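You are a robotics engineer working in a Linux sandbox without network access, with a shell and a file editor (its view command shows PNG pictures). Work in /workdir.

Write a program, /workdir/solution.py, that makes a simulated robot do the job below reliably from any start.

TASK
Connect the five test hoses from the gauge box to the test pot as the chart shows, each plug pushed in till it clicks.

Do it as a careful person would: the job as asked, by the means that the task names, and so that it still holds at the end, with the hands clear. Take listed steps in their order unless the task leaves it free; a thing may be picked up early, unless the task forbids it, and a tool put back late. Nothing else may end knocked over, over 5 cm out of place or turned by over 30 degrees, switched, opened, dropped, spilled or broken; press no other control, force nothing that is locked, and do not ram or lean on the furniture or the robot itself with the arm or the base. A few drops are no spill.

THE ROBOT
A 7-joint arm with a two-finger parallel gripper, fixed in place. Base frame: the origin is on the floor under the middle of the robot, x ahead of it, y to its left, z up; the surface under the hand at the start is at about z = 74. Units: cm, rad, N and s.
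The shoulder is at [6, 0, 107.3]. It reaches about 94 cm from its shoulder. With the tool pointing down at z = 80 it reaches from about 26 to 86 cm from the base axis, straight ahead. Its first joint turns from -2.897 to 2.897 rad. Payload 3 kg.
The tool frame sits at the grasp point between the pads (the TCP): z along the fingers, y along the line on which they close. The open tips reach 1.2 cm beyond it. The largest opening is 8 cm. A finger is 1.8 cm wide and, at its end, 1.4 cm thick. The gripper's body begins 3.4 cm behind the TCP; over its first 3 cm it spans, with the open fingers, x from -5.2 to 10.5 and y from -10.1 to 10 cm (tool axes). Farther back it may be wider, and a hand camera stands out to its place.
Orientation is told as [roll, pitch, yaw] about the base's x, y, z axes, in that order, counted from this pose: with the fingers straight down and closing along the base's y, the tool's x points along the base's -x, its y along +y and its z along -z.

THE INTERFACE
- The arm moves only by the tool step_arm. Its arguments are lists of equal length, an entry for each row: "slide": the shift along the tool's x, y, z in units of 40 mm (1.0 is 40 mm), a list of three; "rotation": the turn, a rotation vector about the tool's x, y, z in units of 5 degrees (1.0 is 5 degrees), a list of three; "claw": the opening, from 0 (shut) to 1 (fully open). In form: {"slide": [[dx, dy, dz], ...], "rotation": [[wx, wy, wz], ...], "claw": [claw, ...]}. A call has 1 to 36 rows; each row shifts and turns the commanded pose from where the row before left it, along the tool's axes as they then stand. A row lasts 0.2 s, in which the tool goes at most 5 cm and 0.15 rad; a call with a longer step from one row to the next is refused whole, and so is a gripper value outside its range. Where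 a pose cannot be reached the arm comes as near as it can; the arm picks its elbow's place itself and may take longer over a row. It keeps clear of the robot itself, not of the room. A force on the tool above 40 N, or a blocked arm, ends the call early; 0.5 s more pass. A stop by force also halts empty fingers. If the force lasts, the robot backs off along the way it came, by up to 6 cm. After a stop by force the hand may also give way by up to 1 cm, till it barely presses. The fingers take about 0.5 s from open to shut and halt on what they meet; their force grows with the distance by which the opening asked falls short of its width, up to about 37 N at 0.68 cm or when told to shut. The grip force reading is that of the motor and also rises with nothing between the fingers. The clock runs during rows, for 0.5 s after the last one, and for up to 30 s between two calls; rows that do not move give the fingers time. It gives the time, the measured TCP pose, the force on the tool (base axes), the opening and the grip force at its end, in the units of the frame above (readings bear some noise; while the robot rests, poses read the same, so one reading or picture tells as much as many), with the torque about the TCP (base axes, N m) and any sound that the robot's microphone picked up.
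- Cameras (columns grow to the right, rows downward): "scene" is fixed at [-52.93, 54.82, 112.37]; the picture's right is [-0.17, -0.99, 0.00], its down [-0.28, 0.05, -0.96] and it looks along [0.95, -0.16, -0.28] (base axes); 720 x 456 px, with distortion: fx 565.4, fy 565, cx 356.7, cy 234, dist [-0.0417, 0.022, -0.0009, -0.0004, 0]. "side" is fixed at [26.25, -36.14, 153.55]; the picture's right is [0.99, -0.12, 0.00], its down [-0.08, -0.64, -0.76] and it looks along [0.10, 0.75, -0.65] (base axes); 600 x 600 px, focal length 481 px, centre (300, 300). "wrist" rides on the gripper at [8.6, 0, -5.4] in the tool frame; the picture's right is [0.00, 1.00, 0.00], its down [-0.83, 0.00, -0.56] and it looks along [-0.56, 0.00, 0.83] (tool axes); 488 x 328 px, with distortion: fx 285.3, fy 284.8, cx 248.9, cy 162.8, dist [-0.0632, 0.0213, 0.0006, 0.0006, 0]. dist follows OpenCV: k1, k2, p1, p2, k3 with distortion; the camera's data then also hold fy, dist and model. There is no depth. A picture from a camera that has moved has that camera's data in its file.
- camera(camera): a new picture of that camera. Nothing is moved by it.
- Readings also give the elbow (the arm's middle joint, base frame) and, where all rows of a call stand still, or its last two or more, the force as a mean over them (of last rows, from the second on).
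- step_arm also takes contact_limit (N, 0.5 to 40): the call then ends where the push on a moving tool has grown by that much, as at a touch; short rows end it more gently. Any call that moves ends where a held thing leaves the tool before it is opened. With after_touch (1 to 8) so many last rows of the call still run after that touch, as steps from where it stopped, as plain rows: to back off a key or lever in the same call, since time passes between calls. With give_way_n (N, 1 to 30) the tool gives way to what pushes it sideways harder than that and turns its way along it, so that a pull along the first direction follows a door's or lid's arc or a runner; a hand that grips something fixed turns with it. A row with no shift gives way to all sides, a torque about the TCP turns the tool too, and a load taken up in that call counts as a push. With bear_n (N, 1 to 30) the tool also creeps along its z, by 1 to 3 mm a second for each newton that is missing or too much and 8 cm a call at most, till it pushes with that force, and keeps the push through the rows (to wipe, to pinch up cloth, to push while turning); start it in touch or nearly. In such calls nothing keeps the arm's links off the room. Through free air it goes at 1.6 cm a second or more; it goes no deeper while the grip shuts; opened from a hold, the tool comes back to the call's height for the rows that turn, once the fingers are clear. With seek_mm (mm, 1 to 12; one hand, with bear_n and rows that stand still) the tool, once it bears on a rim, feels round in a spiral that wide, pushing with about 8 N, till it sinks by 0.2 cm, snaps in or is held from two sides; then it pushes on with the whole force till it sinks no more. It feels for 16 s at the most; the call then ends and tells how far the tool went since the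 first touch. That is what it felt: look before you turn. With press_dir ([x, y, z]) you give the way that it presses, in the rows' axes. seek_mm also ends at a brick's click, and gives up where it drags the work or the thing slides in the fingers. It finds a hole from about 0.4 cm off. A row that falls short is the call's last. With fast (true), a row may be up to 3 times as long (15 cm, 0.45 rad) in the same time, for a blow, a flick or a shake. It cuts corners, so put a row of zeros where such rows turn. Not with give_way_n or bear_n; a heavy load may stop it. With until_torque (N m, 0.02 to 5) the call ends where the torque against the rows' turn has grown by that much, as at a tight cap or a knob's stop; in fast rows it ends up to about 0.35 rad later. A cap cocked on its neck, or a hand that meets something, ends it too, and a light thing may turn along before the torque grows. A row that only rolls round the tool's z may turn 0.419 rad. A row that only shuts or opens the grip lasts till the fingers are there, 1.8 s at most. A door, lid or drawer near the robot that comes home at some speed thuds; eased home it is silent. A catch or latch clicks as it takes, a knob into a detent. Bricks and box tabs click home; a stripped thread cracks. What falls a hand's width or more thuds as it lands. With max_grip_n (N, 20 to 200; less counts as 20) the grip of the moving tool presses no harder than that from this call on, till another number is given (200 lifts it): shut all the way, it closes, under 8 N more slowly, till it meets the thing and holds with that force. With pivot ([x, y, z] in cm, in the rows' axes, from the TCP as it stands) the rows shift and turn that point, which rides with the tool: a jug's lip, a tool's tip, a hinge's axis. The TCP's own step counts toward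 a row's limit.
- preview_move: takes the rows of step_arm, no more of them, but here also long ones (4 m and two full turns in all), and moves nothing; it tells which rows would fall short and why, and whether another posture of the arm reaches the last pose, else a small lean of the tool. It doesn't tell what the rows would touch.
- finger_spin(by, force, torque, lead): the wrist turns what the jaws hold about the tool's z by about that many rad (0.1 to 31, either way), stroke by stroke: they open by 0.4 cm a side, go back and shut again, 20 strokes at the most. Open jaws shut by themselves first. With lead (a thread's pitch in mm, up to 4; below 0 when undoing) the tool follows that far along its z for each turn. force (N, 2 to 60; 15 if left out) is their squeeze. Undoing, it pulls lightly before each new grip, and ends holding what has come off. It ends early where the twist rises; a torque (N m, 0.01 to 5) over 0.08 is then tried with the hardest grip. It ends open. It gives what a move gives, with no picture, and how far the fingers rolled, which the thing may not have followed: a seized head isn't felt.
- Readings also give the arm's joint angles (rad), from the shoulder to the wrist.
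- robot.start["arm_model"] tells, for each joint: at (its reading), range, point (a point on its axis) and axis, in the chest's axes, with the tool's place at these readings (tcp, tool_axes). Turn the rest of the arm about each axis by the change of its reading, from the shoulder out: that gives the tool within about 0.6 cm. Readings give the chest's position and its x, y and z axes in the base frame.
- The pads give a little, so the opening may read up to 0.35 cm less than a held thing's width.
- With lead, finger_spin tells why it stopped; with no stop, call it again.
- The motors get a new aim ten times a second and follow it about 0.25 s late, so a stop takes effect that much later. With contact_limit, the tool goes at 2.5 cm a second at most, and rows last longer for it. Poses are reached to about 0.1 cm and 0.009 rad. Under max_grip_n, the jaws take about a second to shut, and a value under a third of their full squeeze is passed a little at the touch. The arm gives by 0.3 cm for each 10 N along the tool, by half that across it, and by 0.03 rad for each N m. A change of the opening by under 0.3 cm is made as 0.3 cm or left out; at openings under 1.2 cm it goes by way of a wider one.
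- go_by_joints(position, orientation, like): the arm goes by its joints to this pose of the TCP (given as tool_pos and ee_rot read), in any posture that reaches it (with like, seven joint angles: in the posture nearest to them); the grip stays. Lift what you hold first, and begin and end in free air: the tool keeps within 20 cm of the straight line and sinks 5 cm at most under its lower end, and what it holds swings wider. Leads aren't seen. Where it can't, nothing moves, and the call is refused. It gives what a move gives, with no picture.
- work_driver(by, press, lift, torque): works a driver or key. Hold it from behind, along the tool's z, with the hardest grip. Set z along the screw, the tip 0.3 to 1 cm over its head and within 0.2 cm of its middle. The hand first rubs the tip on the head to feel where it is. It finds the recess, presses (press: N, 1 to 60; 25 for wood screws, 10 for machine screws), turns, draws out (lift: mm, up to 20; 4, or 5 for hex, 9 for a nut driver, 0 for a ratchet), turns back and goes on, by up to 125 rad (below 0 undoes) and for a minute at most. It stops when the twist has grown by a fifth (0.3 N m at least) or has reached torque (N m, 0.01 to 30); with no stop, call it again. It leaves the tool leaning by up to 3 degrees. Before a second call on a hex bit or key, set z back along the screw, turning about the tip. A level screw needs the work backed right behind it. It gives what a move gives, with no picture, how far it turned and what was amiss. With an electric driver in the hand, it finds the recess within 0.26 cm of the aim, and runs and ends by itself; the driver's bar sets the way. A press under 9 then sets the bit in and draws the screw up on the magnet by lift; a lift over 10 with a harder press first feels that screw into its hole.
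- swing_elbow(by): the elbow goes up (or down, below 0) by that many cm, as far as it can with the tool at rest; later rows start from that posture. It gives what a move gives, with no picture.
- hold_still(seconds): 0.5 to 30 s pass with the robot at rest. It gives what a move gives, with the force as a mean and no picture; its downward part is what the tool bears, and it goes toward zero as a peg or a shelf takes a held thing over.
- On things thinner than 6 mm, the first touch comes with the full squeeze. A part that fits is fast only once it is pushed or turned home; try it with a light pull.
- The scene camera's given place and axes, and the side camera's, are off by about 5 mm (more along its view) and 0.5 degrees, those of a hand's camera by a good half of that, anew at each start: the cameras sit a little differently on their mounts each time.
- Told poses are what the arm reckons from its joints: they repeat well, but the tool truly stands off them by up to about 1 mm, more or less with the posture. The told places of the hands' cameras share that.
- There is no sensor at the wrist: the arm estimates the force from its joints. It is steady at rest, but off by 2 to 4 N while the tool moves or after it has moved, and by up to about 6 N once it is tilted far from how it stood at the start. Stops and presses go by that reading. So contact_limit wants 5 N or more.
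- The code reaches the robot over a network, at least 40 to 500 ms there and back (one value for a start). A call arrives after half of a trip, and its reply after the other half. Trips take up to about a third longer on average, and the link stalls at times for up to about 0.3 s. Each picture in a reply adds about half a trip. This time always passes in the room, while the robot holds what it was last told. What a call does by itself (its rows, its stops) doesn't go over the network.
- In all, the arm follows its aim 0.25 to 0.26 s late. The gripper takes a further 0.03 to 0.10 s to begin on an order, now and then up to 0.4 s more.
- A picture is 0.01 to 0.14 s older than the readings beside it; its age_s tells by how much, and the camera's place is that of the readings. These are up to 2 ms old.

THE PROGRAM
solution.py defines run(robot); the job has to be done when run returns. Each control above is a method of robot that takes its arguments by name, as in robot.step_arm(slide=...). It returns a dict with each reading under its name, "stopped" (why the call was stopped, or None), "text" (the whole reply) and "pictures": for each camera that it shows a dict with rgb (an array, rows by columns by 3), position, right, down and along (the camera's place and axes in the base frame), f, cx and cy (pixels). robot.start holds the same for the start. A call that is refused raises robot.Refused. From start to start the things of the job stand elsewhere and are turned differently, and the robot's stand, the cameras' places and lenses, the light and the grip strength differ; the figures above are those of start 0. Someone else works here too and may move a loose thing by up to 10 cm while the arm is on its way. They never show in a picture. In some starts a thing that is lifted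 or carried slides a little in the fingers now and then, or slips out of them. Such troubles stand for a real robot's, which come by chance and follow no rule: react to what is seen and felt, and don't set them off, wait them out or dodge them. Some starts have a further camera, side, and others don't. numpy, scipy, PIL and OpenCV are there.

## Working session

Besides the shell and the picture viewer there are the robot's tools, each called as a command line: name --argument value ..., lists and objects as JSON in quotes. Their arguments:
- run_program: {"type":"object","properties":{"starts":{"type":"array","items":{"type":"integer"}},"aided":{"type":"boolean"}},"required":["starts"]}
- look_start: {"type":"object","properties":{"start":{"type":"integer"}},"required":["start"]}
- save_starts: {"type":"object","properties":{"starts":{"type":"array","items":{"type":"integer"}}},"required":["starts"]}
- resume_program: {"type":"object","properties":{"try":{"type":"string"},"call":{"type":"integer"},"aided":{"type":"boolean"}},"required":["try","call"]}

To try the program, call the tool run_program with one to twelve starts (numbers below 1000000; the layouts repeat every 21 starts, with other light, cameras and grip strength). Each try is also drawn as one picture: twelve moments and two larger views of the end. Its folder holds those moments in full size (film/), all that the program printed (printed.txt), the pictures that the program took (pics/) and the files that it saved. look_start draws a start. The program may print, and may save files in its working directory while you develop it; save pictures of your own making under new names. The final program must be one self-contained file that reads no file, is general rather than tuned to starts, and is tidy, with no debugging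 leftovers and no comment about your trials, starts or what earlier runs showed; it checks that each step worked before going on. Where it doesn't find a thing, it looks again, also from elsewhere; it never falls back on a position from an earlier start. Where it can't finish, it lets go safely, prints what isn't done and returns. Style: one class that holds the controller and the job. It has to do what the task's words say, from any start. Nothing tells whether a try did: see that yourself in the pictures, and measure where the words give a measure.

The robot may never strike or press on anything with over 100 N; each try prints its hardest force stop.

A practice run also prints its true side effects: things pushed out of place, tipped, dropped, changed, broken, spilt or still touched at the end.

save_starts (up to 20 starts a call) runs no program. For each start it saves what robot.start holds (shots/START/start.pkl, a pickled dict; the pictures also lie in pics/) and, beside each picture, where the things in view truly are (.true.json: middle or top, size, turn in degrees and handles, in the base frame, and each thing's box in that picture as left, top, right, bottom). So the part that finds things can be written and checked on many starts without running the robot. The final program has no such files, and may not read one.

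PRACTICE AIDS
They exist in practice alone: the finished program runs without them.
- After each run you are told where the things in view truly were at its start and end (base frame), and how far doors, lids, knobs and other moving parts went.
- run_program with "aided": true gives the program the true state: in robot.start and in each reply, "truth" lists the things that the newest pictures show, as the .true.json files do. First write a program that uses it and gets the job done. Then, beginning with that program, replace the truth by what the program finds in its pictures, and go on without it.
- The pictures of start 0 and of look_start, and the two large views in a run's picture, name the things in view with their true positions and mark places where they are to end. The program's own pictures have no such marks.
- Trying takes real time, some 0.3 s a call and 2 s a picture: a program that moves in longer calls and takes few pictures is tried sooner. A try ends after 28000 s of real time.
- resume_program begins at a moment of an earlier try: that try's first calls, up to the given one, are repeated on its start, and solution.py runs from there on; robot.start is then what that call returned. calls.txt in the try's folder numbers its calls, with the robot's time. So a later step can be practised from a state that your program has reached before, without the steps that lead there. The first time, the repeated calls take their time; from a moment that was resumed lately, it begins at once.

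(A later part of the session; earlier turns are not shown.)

View /workdir/tmp/a.png

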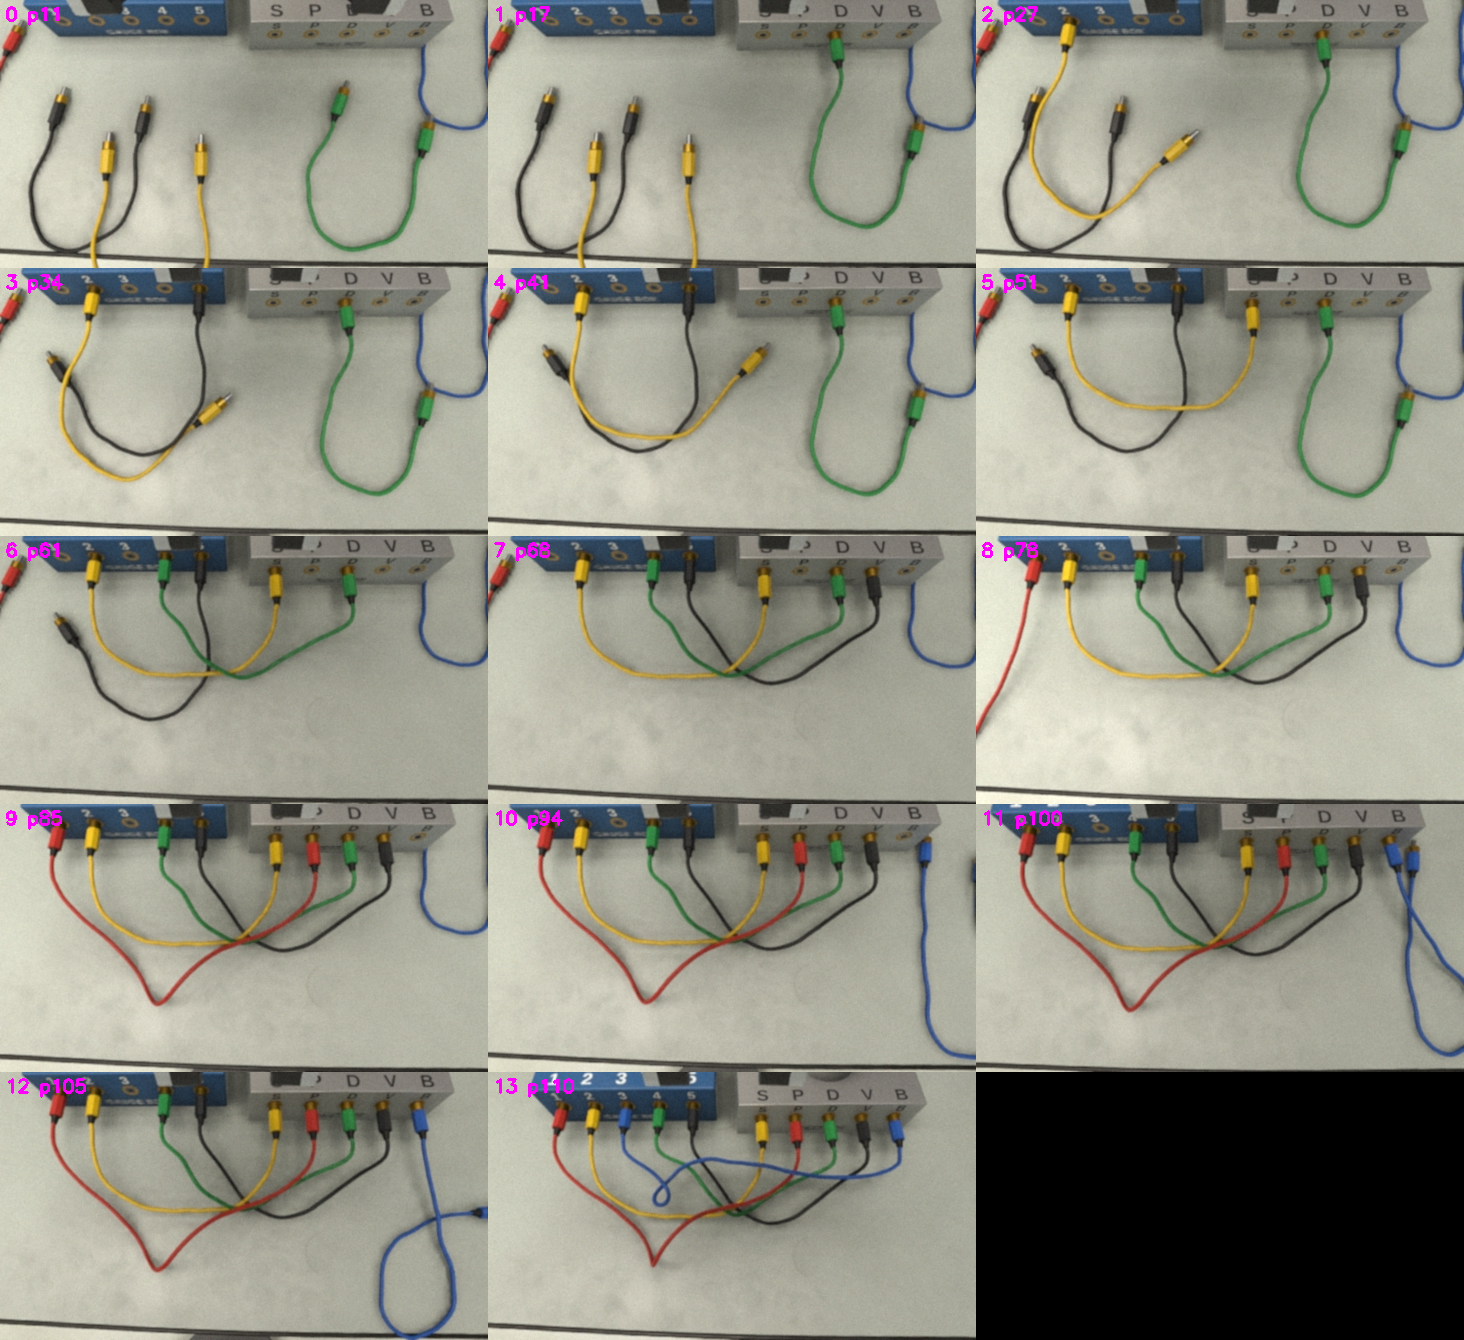

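```bash
cd /workdir && ls && wc -l vis.py job.py dev.py && cat job.py
```

```text
__pycache__
base.py
build.sh
cam.py
collect.py
dev.py
job.py
lay.py
lg.sh
m1.py
m2.py
m3.py
main.py
mont.py
pics
pm.py
runs
shots
solution.py
start0
sv.py
t1.py
t2.py
t3.py
t4.py
tmp
tr.py
vis.py
  386 vis.py
  565 job.py
   64 dev.py
 1015 total


DOWN = np.diag([-1.0, 1.0, -1.0])
SHOULDER = np.array([6.0, 0.0, 107.3])
CAMERA_PLACE = np.array([8.6, 0.0, -5.4])
CAMERA_TILT = 0.594
BLOCK = ((0, -12.5, 0), (12, 12.5, 7))
TOWERS = {"gauge box": ((4, -11.6, 0), (11, 11.6, 13)), "test pot": ((2, -4.2, 0), (10, 4.2, 13))}
BACKGROUND = ((14, -90, 0), (60, 90, 40))
PLUG_NOSE = 3.05
SEAT_DEPTH = 1.28
CARRY_HEIGHT = TABLE + 8.0
GRIP_OPENING = 2.6


def tool_axes(yaw, tilt):
    """The tool's axes when it faces along yaw with the fingers leaning forward by tilt."""
    return Rotation.from_euler("ZY", [yaw, -tilt]).as_matrix() @ DOWN


def make_pose(position, yaw, tilt):
    """[x, y, z, yaw, tilt], with yaw unwound to where the wrist joint can follow it."""
    bearing = np.arctan2(position[1] - SHOULDER[1], position[0] - SHOULDER[0])
    return np.r_[position, bearing + wrap(yaw - bearing), tilt]


def shifted(pose, shift):
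    return pose + np.r_[shift, 0, 0]


def raised(pose, height):
    return shifted(pose, max(height - pose[2], 0) * UP)


def in_reach(pose):
    fingers = tool_axes(*pose[3:])[:, 2]
    wrist = pose[:3] - 20.7 * fingers - SHOULDER
    along = wrist @ fingers
    turn = pose[3] - np.arctan2(pose[1] - SHOULDER[1], pose[0] - SHOULDER[0])
    stretch = np.hypot(np.linalg.norm(wrist - along * fingers) - 8.8 * np.cos(turn), along)
    return stretch < 69.5 and np.hypot(*wrist[:2]) > 22 and abs(turn) < 2.5


def grid_points(xs, ys, zs):
    return np.array(list(itertools.product(xs, ys, zs)), float)


def finger_points(opening, side):
    """The corners of one finger in the tool frame."""
    return np.r_[grid_points([-0.9, 0.9], side * (opening / 2 + np.array([0, 1.4])), [1.2]),
                 grid_points([-1.2, 1.2], side * (opening / 2 + np.array([0, 2.8])), [-3.4])]


def hand_points(opening):
    """Points on the underside of the fingers, the hand, its camera and the wrist, in the tool frame."""
    across = np.linspace(-10.1, 10.1, 15)
    turn = np.linspace(0, 2 * np.pi, 24)
    return np.r_[finger_points(opening, 1), finger_points(opening, -1), grid_points([-0.9, 0.9], [0], [1.2]),
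                 grid_points([-2.3, 0, 2.3], across, [-3.4]), grid_points([-3.3, 3.3], across, [-5.4, -8]),
                 grid_points([-5.2], np.linspace(-4, 4, 7), [-5.2, -8]), grid_points([7.5, 9.5, 11.5], [-1.6, 0, 1.6], [-4.8]),
                 np.c_[9 * np.cos(turn), 9 * np.sin(turn), np.full(24, -11.5)]]


def box_frame(box):
    """The foot of the middle of a box's face, and its inward, leftward and upward axes as rows."""
    return np.r_[box.middle[:2], TABLE], np.array([heading(box.heading), leftward(box.heading), UP])


class Trouble(Exception):
    """A step that did not work."""


class HoseJob:
    """Finds the boxes, reads the chart and plugs in one hose end after the other."""

    def __init__(self, robot):
        self.robot = robot
        self.mount = np.zeros(6)
        self.boxes = {}
        self.bench = None
        self.chart = {}
        self.seated = set()
        self.setbacks = {}
        self.searched = 0
        self.clicked = False
        self.opening = 8.0
        self.read(robot.start, resync=True)

    # Arm

    def read(self, reply, resync):
        self.reply = reply
        self.position = np.array(reply["tool_pos"], float)
        self.force = np.array(reply["ft_force"], float)
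        self.clicked |= any(sound in str(reply.get("heard", "")) for sound in ("snap", "click"))
        if resync:
            self.axes = Rotation.from_euler("xyz", reply["ee_rot"]).as_matrix() @ DOWN
            yaw = np.arctan2(-self.axes[0, 1], self.axes[1, 1])
            self.pose = make_pose(self.position, yaw, np.arctan2(self.axes[:, 2] @ heading(yaw), -self.axes[2, 2]))

    def line(self, waypoints, pace):
        """Poses from the commanded one through the waypoints, at most pace cm apart."""
        poses = [self.pose]
        for goal in waypoints:
            change = goal - poses[-1]
            count = int(np.ceil(max(np.linalg.norm(change[:3]) / pace, np.linalg.norm(change[3:]) / 0.14, 1e-6)))
            poses.extend(np.linspace(poses[-1], goal, count + 1)[1:])
        return poses[1:]

    def move(self, *waypoints, pace=4.5, rest=0, **options):
        """Moves through the waypoints. Returns whether it got to the last one."""
        poses = self.line(waypoints, pace)
        poses += [poses[-1] if poses else self.pose] * rest
        for first in range(0, len(poses), 36):
            slides, turns = [], []
            for pose in poses[first:first + 36]:
                axes = tool_axes(*pose[3:])
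                slides.append(((pose[:3] - self.pose[:3]) @ self.axes / 4).tolist())
                turns.append((Rotation.from_matrix(self.axes.T @ axes).as_rotvec() / np.radians(5)).tolist())
                self.pose, self.axes = pose, axes
            reply = self.robot.step_arm(slide=slides, rotation=turns, claw=[self.opening / 8] * len(slides), **options)
            short = bool(reply["stopped"]) or np.linalg.norm(reply["tool_pos"] - self.pose[:3]) > 1.2
            self.read(reply, resync=short or "bear_n" in options)
            if short:
                return False
        return True

    def set_fingers(self, opening):
        self.opening = opening
        self.move(rest=1)

    def solids(self):
        """The boxes and the seated plugs, each as a box's frame and two opposite corners in it."""
        for name, box in self.boxes.items():
            yield box, BLOCK
            yield box, TOWERS[name]
        for colour, name in self.seated:
            left = (2 - self.chart[colour][name]) * PITCH
            yield self.boxes[name], ((-4.9, left - 0.85, PORT_HEIGHT - 0.85), (0, left + 0.85, PORT_HEIGHT + 0.85))

    def clearance(self, poses, opening, held=()):
        """The least distance of the hand, and of points held in it, from what stands on the table."""
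        shape = np.array([*hand_points(opening), *held])
        points = np.concatenate([pose[:3] + shape @ tool_axes(*pose[3:]).T for pose in poses])
        least = np.inf
        for box, (low, high) in [*self.solids(), *((box, BACKGROUND) for box in self.boxes.values())]:
            origin, axes = box_frame(box)
            local = (points - origin) @ axes.T
            outside = np.maximum(np.maximum(np.r_[low[:2], -TABLE] - local, local - high), 0)
            least = min(least, np.linalg.norm(outside, axis=1).min())
        return least

    def route(self, waypoints, held=()):
        """The way up, and on over the waypoints, at the lowest height that is clear."""
        for height in CARRY_HEIGHT + np.arange(0, 25, 2.0):
            way = [raised(pose, height) for pose in (self.pose, *waypoints)]
            poses = [pose for a, b in zip(way, way[1:]) for pose in np.linspace(a, b, 25)]
            if self.clearance(poses, self.opening, held) > 0.8:
                return way
        raise Trouble("there is no clear way")

    def travel(self, goal):
        """Takes the empty hand to a pose in free air."""
        self.untwist(0.9)
        if not self.move(*self.route([goal]), goal, rest=1):
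            self.untwist(0.0)
            if not self.move(*self.route([goal]), goal, rest=1):
                raise Trouble("the arm was held up on its way")

    def untwist(self, limit):
        """Swings the elbow back into the arm's plane, high over the table, once it has wandered so far aside."""
        if abs(self.reply["joint angles"][2]) < limit:
            return
        bearing = np.arctan2(self.pose[1] - SHOULDER[1], self.pose[0] - SHOULDER[0])
        high = np.r_[SHOULDER[:2] + 48 * heading(bearing)[:2], TABLE + 30, self.pose[3], 0]
        self.move(raised(self.pose, TABLE + 18), high)
        try:
            reply = self.robot.go_by_joints(position=high[:3].tolist(), orientation=[0, 0, float(wrap(high[3]))],
                                            like=[bearing, -0.1, 0, 2.3, 0, 0.95, bearing - high[3]])
            self.read(reply, resync=True)
        except self.robot.Refused:
            self.read(self.robot.swing_elbow(by=20), resync=True)

    # Looking

    def picture(self):
        return remount(make_view(self.robot.camera(camera="wrist")["pictures"]["wrist"]), self.mount)

    def look(self, target, height, slant, yaw, aside=0.0):
        """A picture of the target from so high over it, slanting forward, or more so if that pose can't be had."""
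        for extra in np.arange(0, 0.7, 0.05):
            angle = min(slant + extra, 1.35)
            tilt = angle + 0.1 - CAMERA_TILT
            camera = target + height * (UP - np.tan(angle) * heading(yaw)) + aside
            pose = make_pose(camera - tool_axes(yaw, tilt) @ CAMERA_PLACE, yaw, tilt)
            if in_reach(pose) and pose[2] > CARRY_HEIGHT - 3 and self.clearance([pose], self.opening) > 1:
                self.travel(pose)
                return self.picture()
        raise Trouble("a place can't be looked at")

    def paint(self, view, pose, solids):
        """Adds colour maps to a view taken at a pose, less the fingers and the given solids."""
        view.maps = colour_maps(view)
        for side in (1, -1):
            corners = finger_points(self.opening, side)
            hide(view, pose[:3] + (corners + 0.3 * np.sign(corners - corners.mean(0))) @ tool_axes(*pose[3:]).T)
        for box, (low, high) in solids:
            origin, axes = box_frame(box)
            hide(view, origin + grid_points(*np.transpose([low, high]) + [-0.15, 0.15]) @ axes)
        return view

    def look_at_table(self, target, height, slant, yaw, aside=0.0):
        return self.paint(self.look(target, height, slant, yaw, aside), self.pose, self.solids())

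    def look_closely(self, target, angle):
        """Two close pictures of something that lies along angle, from either side of it."""
        across = 4.5 * leftward(angle) * np.sign((self.position - target) @ leftward(angle))
        return [self.look_at_table(target, 18, 0.2, self.bench.heading, aside) for aside in (across, -across)]

    def spot(self, forward, left, height=0.0):
        origin, axes = box_frame(self.bench)
        return origin + np.array([forward, left, height]) @ axes

    def on_bench(self, point):
        """How far a point is forward of the boxes' faces and to the left of the gap between them."""
        origin, axes = box_frame(self.bench)
        return axes[:2] @ (point - origin)

    # Boxes and chart

    def rough_boxes(self):
        """Yields guesses of the port rows: from the first pictures, then from a sweep of the hand's camera."""
        for picture in sorted(self.robot.start["pictures"].items(), reverse=True):
            yield from find_port_rows(make_view(picture[1])).items()
        for bearing in (0.6, 0.0, 1.2, -0.6, -1.2):
            yield from find_port_rows(self.look(68 * heading(bearing) + TABLE * UP, 36, 0.75, bearing)).items()

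    def look_at_box(self, name, middle, angle):
        """The box, found in a frontal picture of where it is thought to be, or None."""
        for height in (20, 28):
            box = find_port_rows(self.look(middle, height, 0.85, angle)).get(name)
            if box:
                return box
        return None

    def find_boxes(self):
        for name, guess in self.rough_boxes():
            other, side = ("test pot", -1) if name == "gauge box" else ("gauge box", 1)
            first = self.look_at_box(name, guess.middle, guess.heading)
            for left in (28 * side, -28 * side) if first else ():
                second = self.look_at_box(other, first.middle + left * leftward(first.heading), first.heading)
                if second:
                    self.boxes = {other: second, name: first}
                    return
        raise Trouble("the gauge box and the test pot weren't found")

    def measure_boxes(self):
        """Measures the ports and the camera's mounting error from close by. Returns the ports' labels."""
        views = {name: [self.look(box.middle, height, slant, box.heading + turn)
                        for turn, height, slant in ((0.5, 12, 0.85), (0, 9, 0.95), (-0.5, 12, 0.85))]
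                 for name, box in self.boxes.items()}
        for search in (1.4, 0.5):
            sightings = [(view, name, measure_rings(view, box, search)) for name, box in self.boxes.items() for view in views[name]]
            if min(len(rings) for _, _, rings in sightings) < 2:
                raise Trouble("the ports don't show clearly")
            self.mount, errors = adjust_boxes(self.boxes, sightings)
        if errors.std() > 1:
            raise Trouble("the pictures of the ports don't agree")
        gauge, pot = self.boxes["gauge box"], self.boxes["test pot"]
        self.bench = Record(middle=(gauge.middle + pot.middle) / 2, heading=gauge.heading + wrap(pot.heading - gauge.heading) / 2)
        return {name: port_labels(views[name][1], box) for name, box in self.boxes.items()}

    def study_chart(self, labels):
        for left, height, slant in ((8, 12, 1.25), (8, 18, 1.15), (-4, 14, 1.25), (20, 14, 1.25), (0, 12, 1.35)):
            view = self.paint(self.look(self.spot(14, left, 22), height, slant, self.bench.heading), self.pose, ())
            self.chart = read_chart(view, self.bench.heading, labels)
            if self.chart:
                return
        raise Trouble("the chart couldn't be read")

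    def prepare(self):
        for attempt in range(3):
            try:
                self.boxes = {}
                self.find_boxes()
                return self.study_chart(self.measure_boxes())
            except Trouble:
                if attempt == 2:
                    raise

    # Choosing

    def open_ends(self, colour):
        return [name for name in self.chart[colour] if (colour, name) not in self.seated]

    def port(self, colour, name):
        return port_points(self.boxes[name])[self.chart[colour][name]]

    def survey(self):
        """The loose plugs of all hoses, and the pictures that it took to find them."""
        self.untwist(0.5)
        side = 1 if self.on_bench(self.position)[1] > 0 else -1
        wide = [(-5, 30 * side, 36), (-13, 0, 36), (-5, -30 * side, 36)]
        close = [(6, -36 * side, 24), (-12, -14 * side, 24), (-12, 14 * side, 24), (6, 36 * side, 24), (-22, 36 * side, 30), (-22, -36 * side, 30)]
        views, seen = [], []
        for forward, left, height in wide + close:
            views.append(self.look_at_table(self.spot(forward, left), height, 0.2, self.bench.heading))
            seen += [plug for colour in self.chart if self.open_ends(colour) for plug in find_plugs(views[-1], colour)]
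            plugs = []
            for plug in sorted(seen, key=lambda plug: -plug.score):
                twins = [other for other in plugs if other.colour == plug.colour]
                if (self.on_bench(plug.centre)[0] < 20 and len(twins) < len(self.open_ends(plug.colour))
                        and all(np.linalg.norm(plug.centre - twin.centre) > 1.6 for twin in twins)):
                    plugs.append(plug)
            missing = 2 * len(self.chart) - len(self.seated) - len(plugs)
            if len(views) >= len(wide) and plugs and (not missing or self.searched >= missing):
                break
        self.searched = missing
        return plugs, views

    def drawback(self, plug, name, plugs):
        """How much speaks against taking this plug to this box now: a long way, dragging its twin, burying other plugs."""
        port = self.port(plug.colour, name)
        ends = [self.on_bench(self.port(plug.colour, end))[1] for end in self.chart[plug.colour]]
        goal, span = self.on_bench(port)[1], np.ptp(ends)
        closes = len(self.open_ends(plug.colour)) == 1
        cost = 0.05 * np.linalg.norm(port - plug.centre) + 4 * self.setbacks.get(plug.colour, 0)
        for other in plugs:
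            forward, left = self.on_bench(other.centre)
            if other is plug:
                continue
            if other.colour == plug.colour:
                cost += 0.4 * max(abs(left - goal) - span - 2, 0)
            low, high = (min(ends), max(ends)) if closes else (goal, goal)
            if low - 3 < left < high + 3 and -0.6 * span - 3 < forward < 0:
                cost += 6 if closes else 3
            if abs(left - goal) < 12 and -8 - 6 * abs(np.sin(other.heading - self.bench.heading)) < forward < 3:
                cost += 2
        return cost

    def choose(self, plugs, views):
        """The plug to take next and the box that it goes to."""
        def cost(choice):
            grips = self.plug_grips(*choice, views)
            return self.drawback(*choice, plugs) + (min(grips[0].cost, 4) if grips else 4)

        return min(((plug, name) for plug in plugs for name in self.open_ends(plug.colour)), key=cost)

    # Gripping

    def seat_pose(self, grip, colour, name, depth):
        """The pose at which the held plug's tip is so deep in its port."""
        angle = self.boxes[name].heading
        return make_pose(self.port(colour, name) + (depth - grip.lead) * heading(angle) + grip.drop * UP, angle, grip.lean)

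    def plug_grips(self, plug, name, views):
        """The grips with which the hand can both take the plug and push it home, the best first."""
        grips = []
        above = np.cross(plug.axis, leftward(plug.heading))
        for offset, lean in itertools.product((-0.8, -0.4, -1.2, -1.5, 0.0), (0.12, 0.2, 0.04, 0.28)):
            grip = Record(lead=PLUG_NOSE - offset, drop=0.66 + 0.4 * lean, lean=lean)
            home = self.seat_pose(grip, plug.colour, name, SEAT_DEPTH)
            tilt = lean + np.arcsin(plug.axis[2])
            if not (-0.3 < tilt < 0.32 and in_reach(home) and self.clearance([home], GRIP_OPENING) > 0.25):
                continue
            for skew in (0, 0.2, -0.2, 0.4, -0.4, 0.6, -0.6):
                grip.pose = make_pose(plug.centre + offset * plug.axis + grip.drop * above, plug.heading + skew, tilt)
                grip.opening = GRIP_OPENING + 2.6 * abs(skew)
                if self.can_grip(grip):
                    grip.clutter = self.clutter(views, grip, plug)
                    grip.cost = abs(offset + 0.8) + 6 * abs(lean - 0.1) + 2 * abs(skew) + 20 * grip.clutter
                    grips.append(grip)
                    break
        return sorted(grips, key=lambda grip: grip.cost)

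    def can_grip(self, grip):
        return in_reach(grip.pose) and self.clearance([grip.pose], grip.opening) > 0.4

    def clutter(self, views, grip, plug=None):
        """How much of other hoses and plugs lies in the way of the fingers as they come down and shut."""
        views = sorted(views, key=lambda view: np.linalg.norm(view.place - grip.pose[:3]))[:2]
        across = np.linspace(grip.opening / 2 - 0.15, grip.opening / 2 + 1.4, 5)
        tips = grid_points(np.linspace(-1, 1, 6), np.r_[-across, across], [1.0])
        column = (grip.pose[:3] + tips @ tool_axes(*grip.pose[3:]).T)[:, None] + np.outer(np.arange(0, 4, 0.4), UP)
        shown = [np.min([sample(view.maps[colour], project(view, column)) for view in views], axis=0) for colour in self.chart]
        return smooth_step(np.max(shown, axis=(0, 2)), 0.5, 0.9).mean()

    def take(self, grip, width):
        """Comes down on a plug or hose and shuts the fingers; checks that they hold something that wide."""
        self.opening = grip.opening
        self.travel(shifted(grip.pose, 4.5 * UP))
        self.move(grip.pose, pace=0.5, contact_limit=10) or self.move(grip.pose, pace=0.15, contact_limit=10)
        if self.position[2] > grip.pose[2] + 0.5:
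            raise Trouble("the fingers were stopped on their way down")
        self.set_fingers(0.0)
        self.check_hold(width, "the fingers didn't close on it")

    def check_hold(self, width, complaint="it slipped out of the fingers"):
        if abs(self.reply["opening"] - width) > 0.22:
            raise Trouble(complaint)

    def let_go(self):
        """Opens the fingers and lifts the hand clear; should it hang on a hose, it ducks out from under that."""
        self.set_fingers(GRIP_OPENING - 0.2)
        low = self.pose
        for forward, left in ((0, 0), (0, 0), (3, 0), (-3, 0), (0, 4), (0, -4), (6, 0)):
            aside = shifted(low, forward * heading(low[3]) + left * leftward(low[3]))
            if forward or left:
                if self.clearance([aside], self.opening) < 0.3:
                    continue
                self.move(low, aside, pace=0.5, contact_limit=10)
            if self.move(raised(self.pose, CARRY_HEIGHT + 1), pace=0.5, contact_limit=9):
                return

    def put_down(self):
        """Lays what is held on the table in front of the boxes and lets go."""
        if self.opening == 0 and self.reply["opening"] > 0.15 and self.pose[2] > TABLE + 2.5:
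            forward, _ = self.on_bench(self.pose[:3])
            back = shifted(self.pose, -np.clip(forward + 10, 0, 10) * heading(self.bench.heading))
            self.move(back, pace=0.5, contact_limit=10)
            self.move(np.r_[self.pose[:2], TABLE + 1.7, self.pose[3], min(self.pose[4], 0.12)], pace=0.5, contact_limit=8)
        self.let_go()

    # Plugging

    def inspect(self, plug):
        """The pose of a plug from close by, and the pictures."""
        views = self.look_closely(plug.centre, plug.heading)
        starts = [other for view in views for other in find_plugs(view, plug.colour)] + [plug]
        fits = [fit_plug(views, plug.colour, other.centre + lift * UP, other.heading)
                for other in starts if np.linalg.norm(other.centre - plug.centre) < 3 for lift in (0, 1)]
        plug = max(fits, key=lambda fit: fit.score - 0.02 * fit.centre[2])
        if plug.score < 0.5:
            raise Trouble("the plug is no longer where it was seen")
        if plug.centre[2] < TABLE + PLUG_RADIUS + 0.1:
            plug.centre[2], plug.axis = TABLE + PLUG_RADIUS, heading(plug.heading)
        return plug, views

    def connect(self, plug, name, views):
        """Takes a loose plug to its port, or draws it into the open if it can't be gripped where it lies."""
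        if self.plug_grips(plug, name, views):
            plug, close = self.inspect(plug)
            grips = self.plug_grips(plug, name, close)
            self.debug(plug, grips[0] if grips else None)
            if grips and grips[0].clutter < 0.12:
                self.take(grips[0], PLUG_WIDTH)
                self.carry(grips[0], plug.colour, name)
                self.push_home(grips[0], plug.colour, name)
                self.seated.add((plug.colour, name))
                return self.let_go()
        self.setbacks[plug.colour] = self.setbacks.get(plug.colour, 0) + 0.3
        self.pull_clear(plug, views)

    def carry(self, grip, colour, name):
        """Brings the held plug round the front of the boxes to just before its port."""
        goal = self.seat_pose(grip, colour, name, -1.2)
        start, end = (self.on_bench(pose[:3]) for pose in (self.pose, goal))
        way = [goal]
        if abs(start[1] - end[1]) > 12:
            way = [shifted(pose, -max(forward + 9, 0) * heading(self.bench.heading)) for pose, forward in ((self.pose, start[0]), (goal, end[0]))] + way
        nose = [np.array([-grip.lead, side, 1.5 + grip.lead * grip.lean]) for side in (-0.75, 0.75)]
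        arrived = self.move(*self.route(way, held=nose), goal, pace=1.0, rest=2, contact_limit=11)
        self.check_hold(PLUG_WIDTH)
        if not arrived and not self.move(*self.route([goal], held=nose), goal, pace=0.4, rest=2, contact_limit=7):
            raise Trouble("the plug was held up on its way")
        self.debug_held(grip, colour, name)

    def push_home(self, grip, colour, name):
        """Feels for the port, pushes until the plug clicks, and tries it with a light pull."""
        inward = heading(self.boxes[name].heading)
        mouth = self.seat_pose(grip, colour, name, 0)
        depth = lambda: (self.position - mouth[:3]) @ inward
        free, self.clicked = self.force, False
        push = lambda: (free - self.force) @ inward
        self.move(shifted(mouth, 0.65 * inward), pace=0.2, rest=2, contact_limit=14)
        if depth() < 0.3 and not self.clicked:
            self.move(make_pose(self.position - 0.15 * inward, *mouth[3:]))
            self.move(rest=5, bear_n=14, seek_mm=6, press_dir=(inward @ self.axes).tolist())
            if depth() < 0.2:
                self.move(shifted(self.pose, -1.5 * inward), pace=0.3, contact_limit=15)
                raise Trouble("the plug didn't find its port")
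        while not self.clicked and push() < 30 and (self.pose[:3] - mouth[:3]) @ inward < SEAT_DEPTH + 1.0:
            self.check_hold(PLUG_WIDTH)
            if not self.move(shifted(self.pose, np.clip((25 - push()) / 60, 0.13, 0.35) * inward), rest=1):
                break
        home = depth()
        self.move(make_pose(self.position - 0.26 * inward, *self.pose[3:]), pace=0.15, rest=1)
        if not self.clicked or depth() < home - 0.2:
            self.move(shifted(self.pose, -(depth() + 1.5) * inward), pace=0.3, contact_limit=15)
            raise Trouble("the plug didn't click home")
        self.move(make_pose(self.position, *self.pose[3:]))

    def hose_grips(self, views, point, angle):
        """The grips on the hose at a point."""
        for skew, tilt in itertools.product((0, 0.4, -0.4, 0.8, -0.8, np.pi), (0.05, 0.25)):
            pose = make_pose(np.r_[point[:2], max(point[2], TABLE + 1.4 + 0.7 * tilt)], angle + skew, tilt)
            grip = Record(pose=pose, opening=GRIP_OPENING + 1.5 * abs(np.sin(skew)), skew=skew)
            if self.can_grip(grip):
                grip.cost = 2 * abs(skew) + 8 * tilt + 60 * self.clutter(views, grip)
                yield grip

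    def pull_clear(self, plug, views):
        """Draws a plug that can't be gripped into the open in front of the boxes, by its hose."""
        trace = trace_hose(views, plug)
        options = [(length + grip.cost, length, point, angle) for length, (point, angle) in enumerate(trace, 1)
                   for grip in self.hose_grips(views, point, angle) if length > 1 and self.clearance([grip.pose], grip.opening) > 1]
        if not options:
            raise Trouble("neither the plug nor its hose can be gripped")
        _, length, point, angle = min(options, key=lambda option: option[0])
        close = self.look_closely(point, angle)
        point, angle, score = fit_hose(close, plug.colour, point, angle)
        grip = min(self.hose_grips(close, point, angle), key=lambda grip: grip.cost, default=None)
        self.debug_hose(plug, trace, length, grip, point, angle, score)
        if score < 0.4 or not grip:
            raise Trouble("the hose is no longer where it was seen")
        self.take(grip, HOSE_WIDTH)
        _, left = self.on_bench(point)
        yaw = grip.pose[3] + np.clip(wrap(self.bench.heading + (np.pi if grip.skew > 2 else 0) - grip.pose[3]), -1.5, 1.5)
        goal = make_pose(self.spot(max(-16 - length, -24), np.clip(left, -34, 34), 3.0), yaw, 0.05)
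        way = list(itertools.takewhile(lambda step: in_reach(step) and self.clearance([step], 1.0) > 0.4,
                                       self.line([raised(self.pose, goal[2]), goal], 1.0)))
        if way:
            self.move(*way, np.r_[way[-1][:2], TABLE + 1.8, way[-1][3:]], contact_limit=10)
        self.let_go()

    def work(self):
        """Connects one hose end, or else moves it to where that can be done."""
        plugs, views = self.survey()
        if not plugs:
            raise Trouble("no loose plug was found")
        plug, name = self.choose(plugs, views)
        try:
            self.connect(plug, name, views)
        except Trouble as trouble:
            self.setbacks[plug.colour] = self.setbacks.get(plug.colour, 0) + 1
            raise Trouble(f"{plug.colour} hose: {trouble}")

    def run(self):
        try:
            self.prepare()
        except Trouble as trouble:
            print(f"No hose is connected: {trouble}.")
            return
        for _ in range(ROUNDS):
            if len(self.seated) == 2 * len(self.chart):
                break
            try:
                self.work()
            except Trouble as trouble:
                print(trouble)
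                self.put_down()
        self.travel(make_pose(self.spot(-16, 0, 30), self.bench.heading, -0.2))
        self.picture()
        for colour in self.chart:
            for name in self.open_ends(colour):
                print(f"Not done: the {colour} hose isn't connected to the {name}.")


ROUNDS = 16
PLUG_WIDTH = 1.38
HOSE_WIDTH = 0.45


def run(robot):
    HoseJob(robot).run()
```

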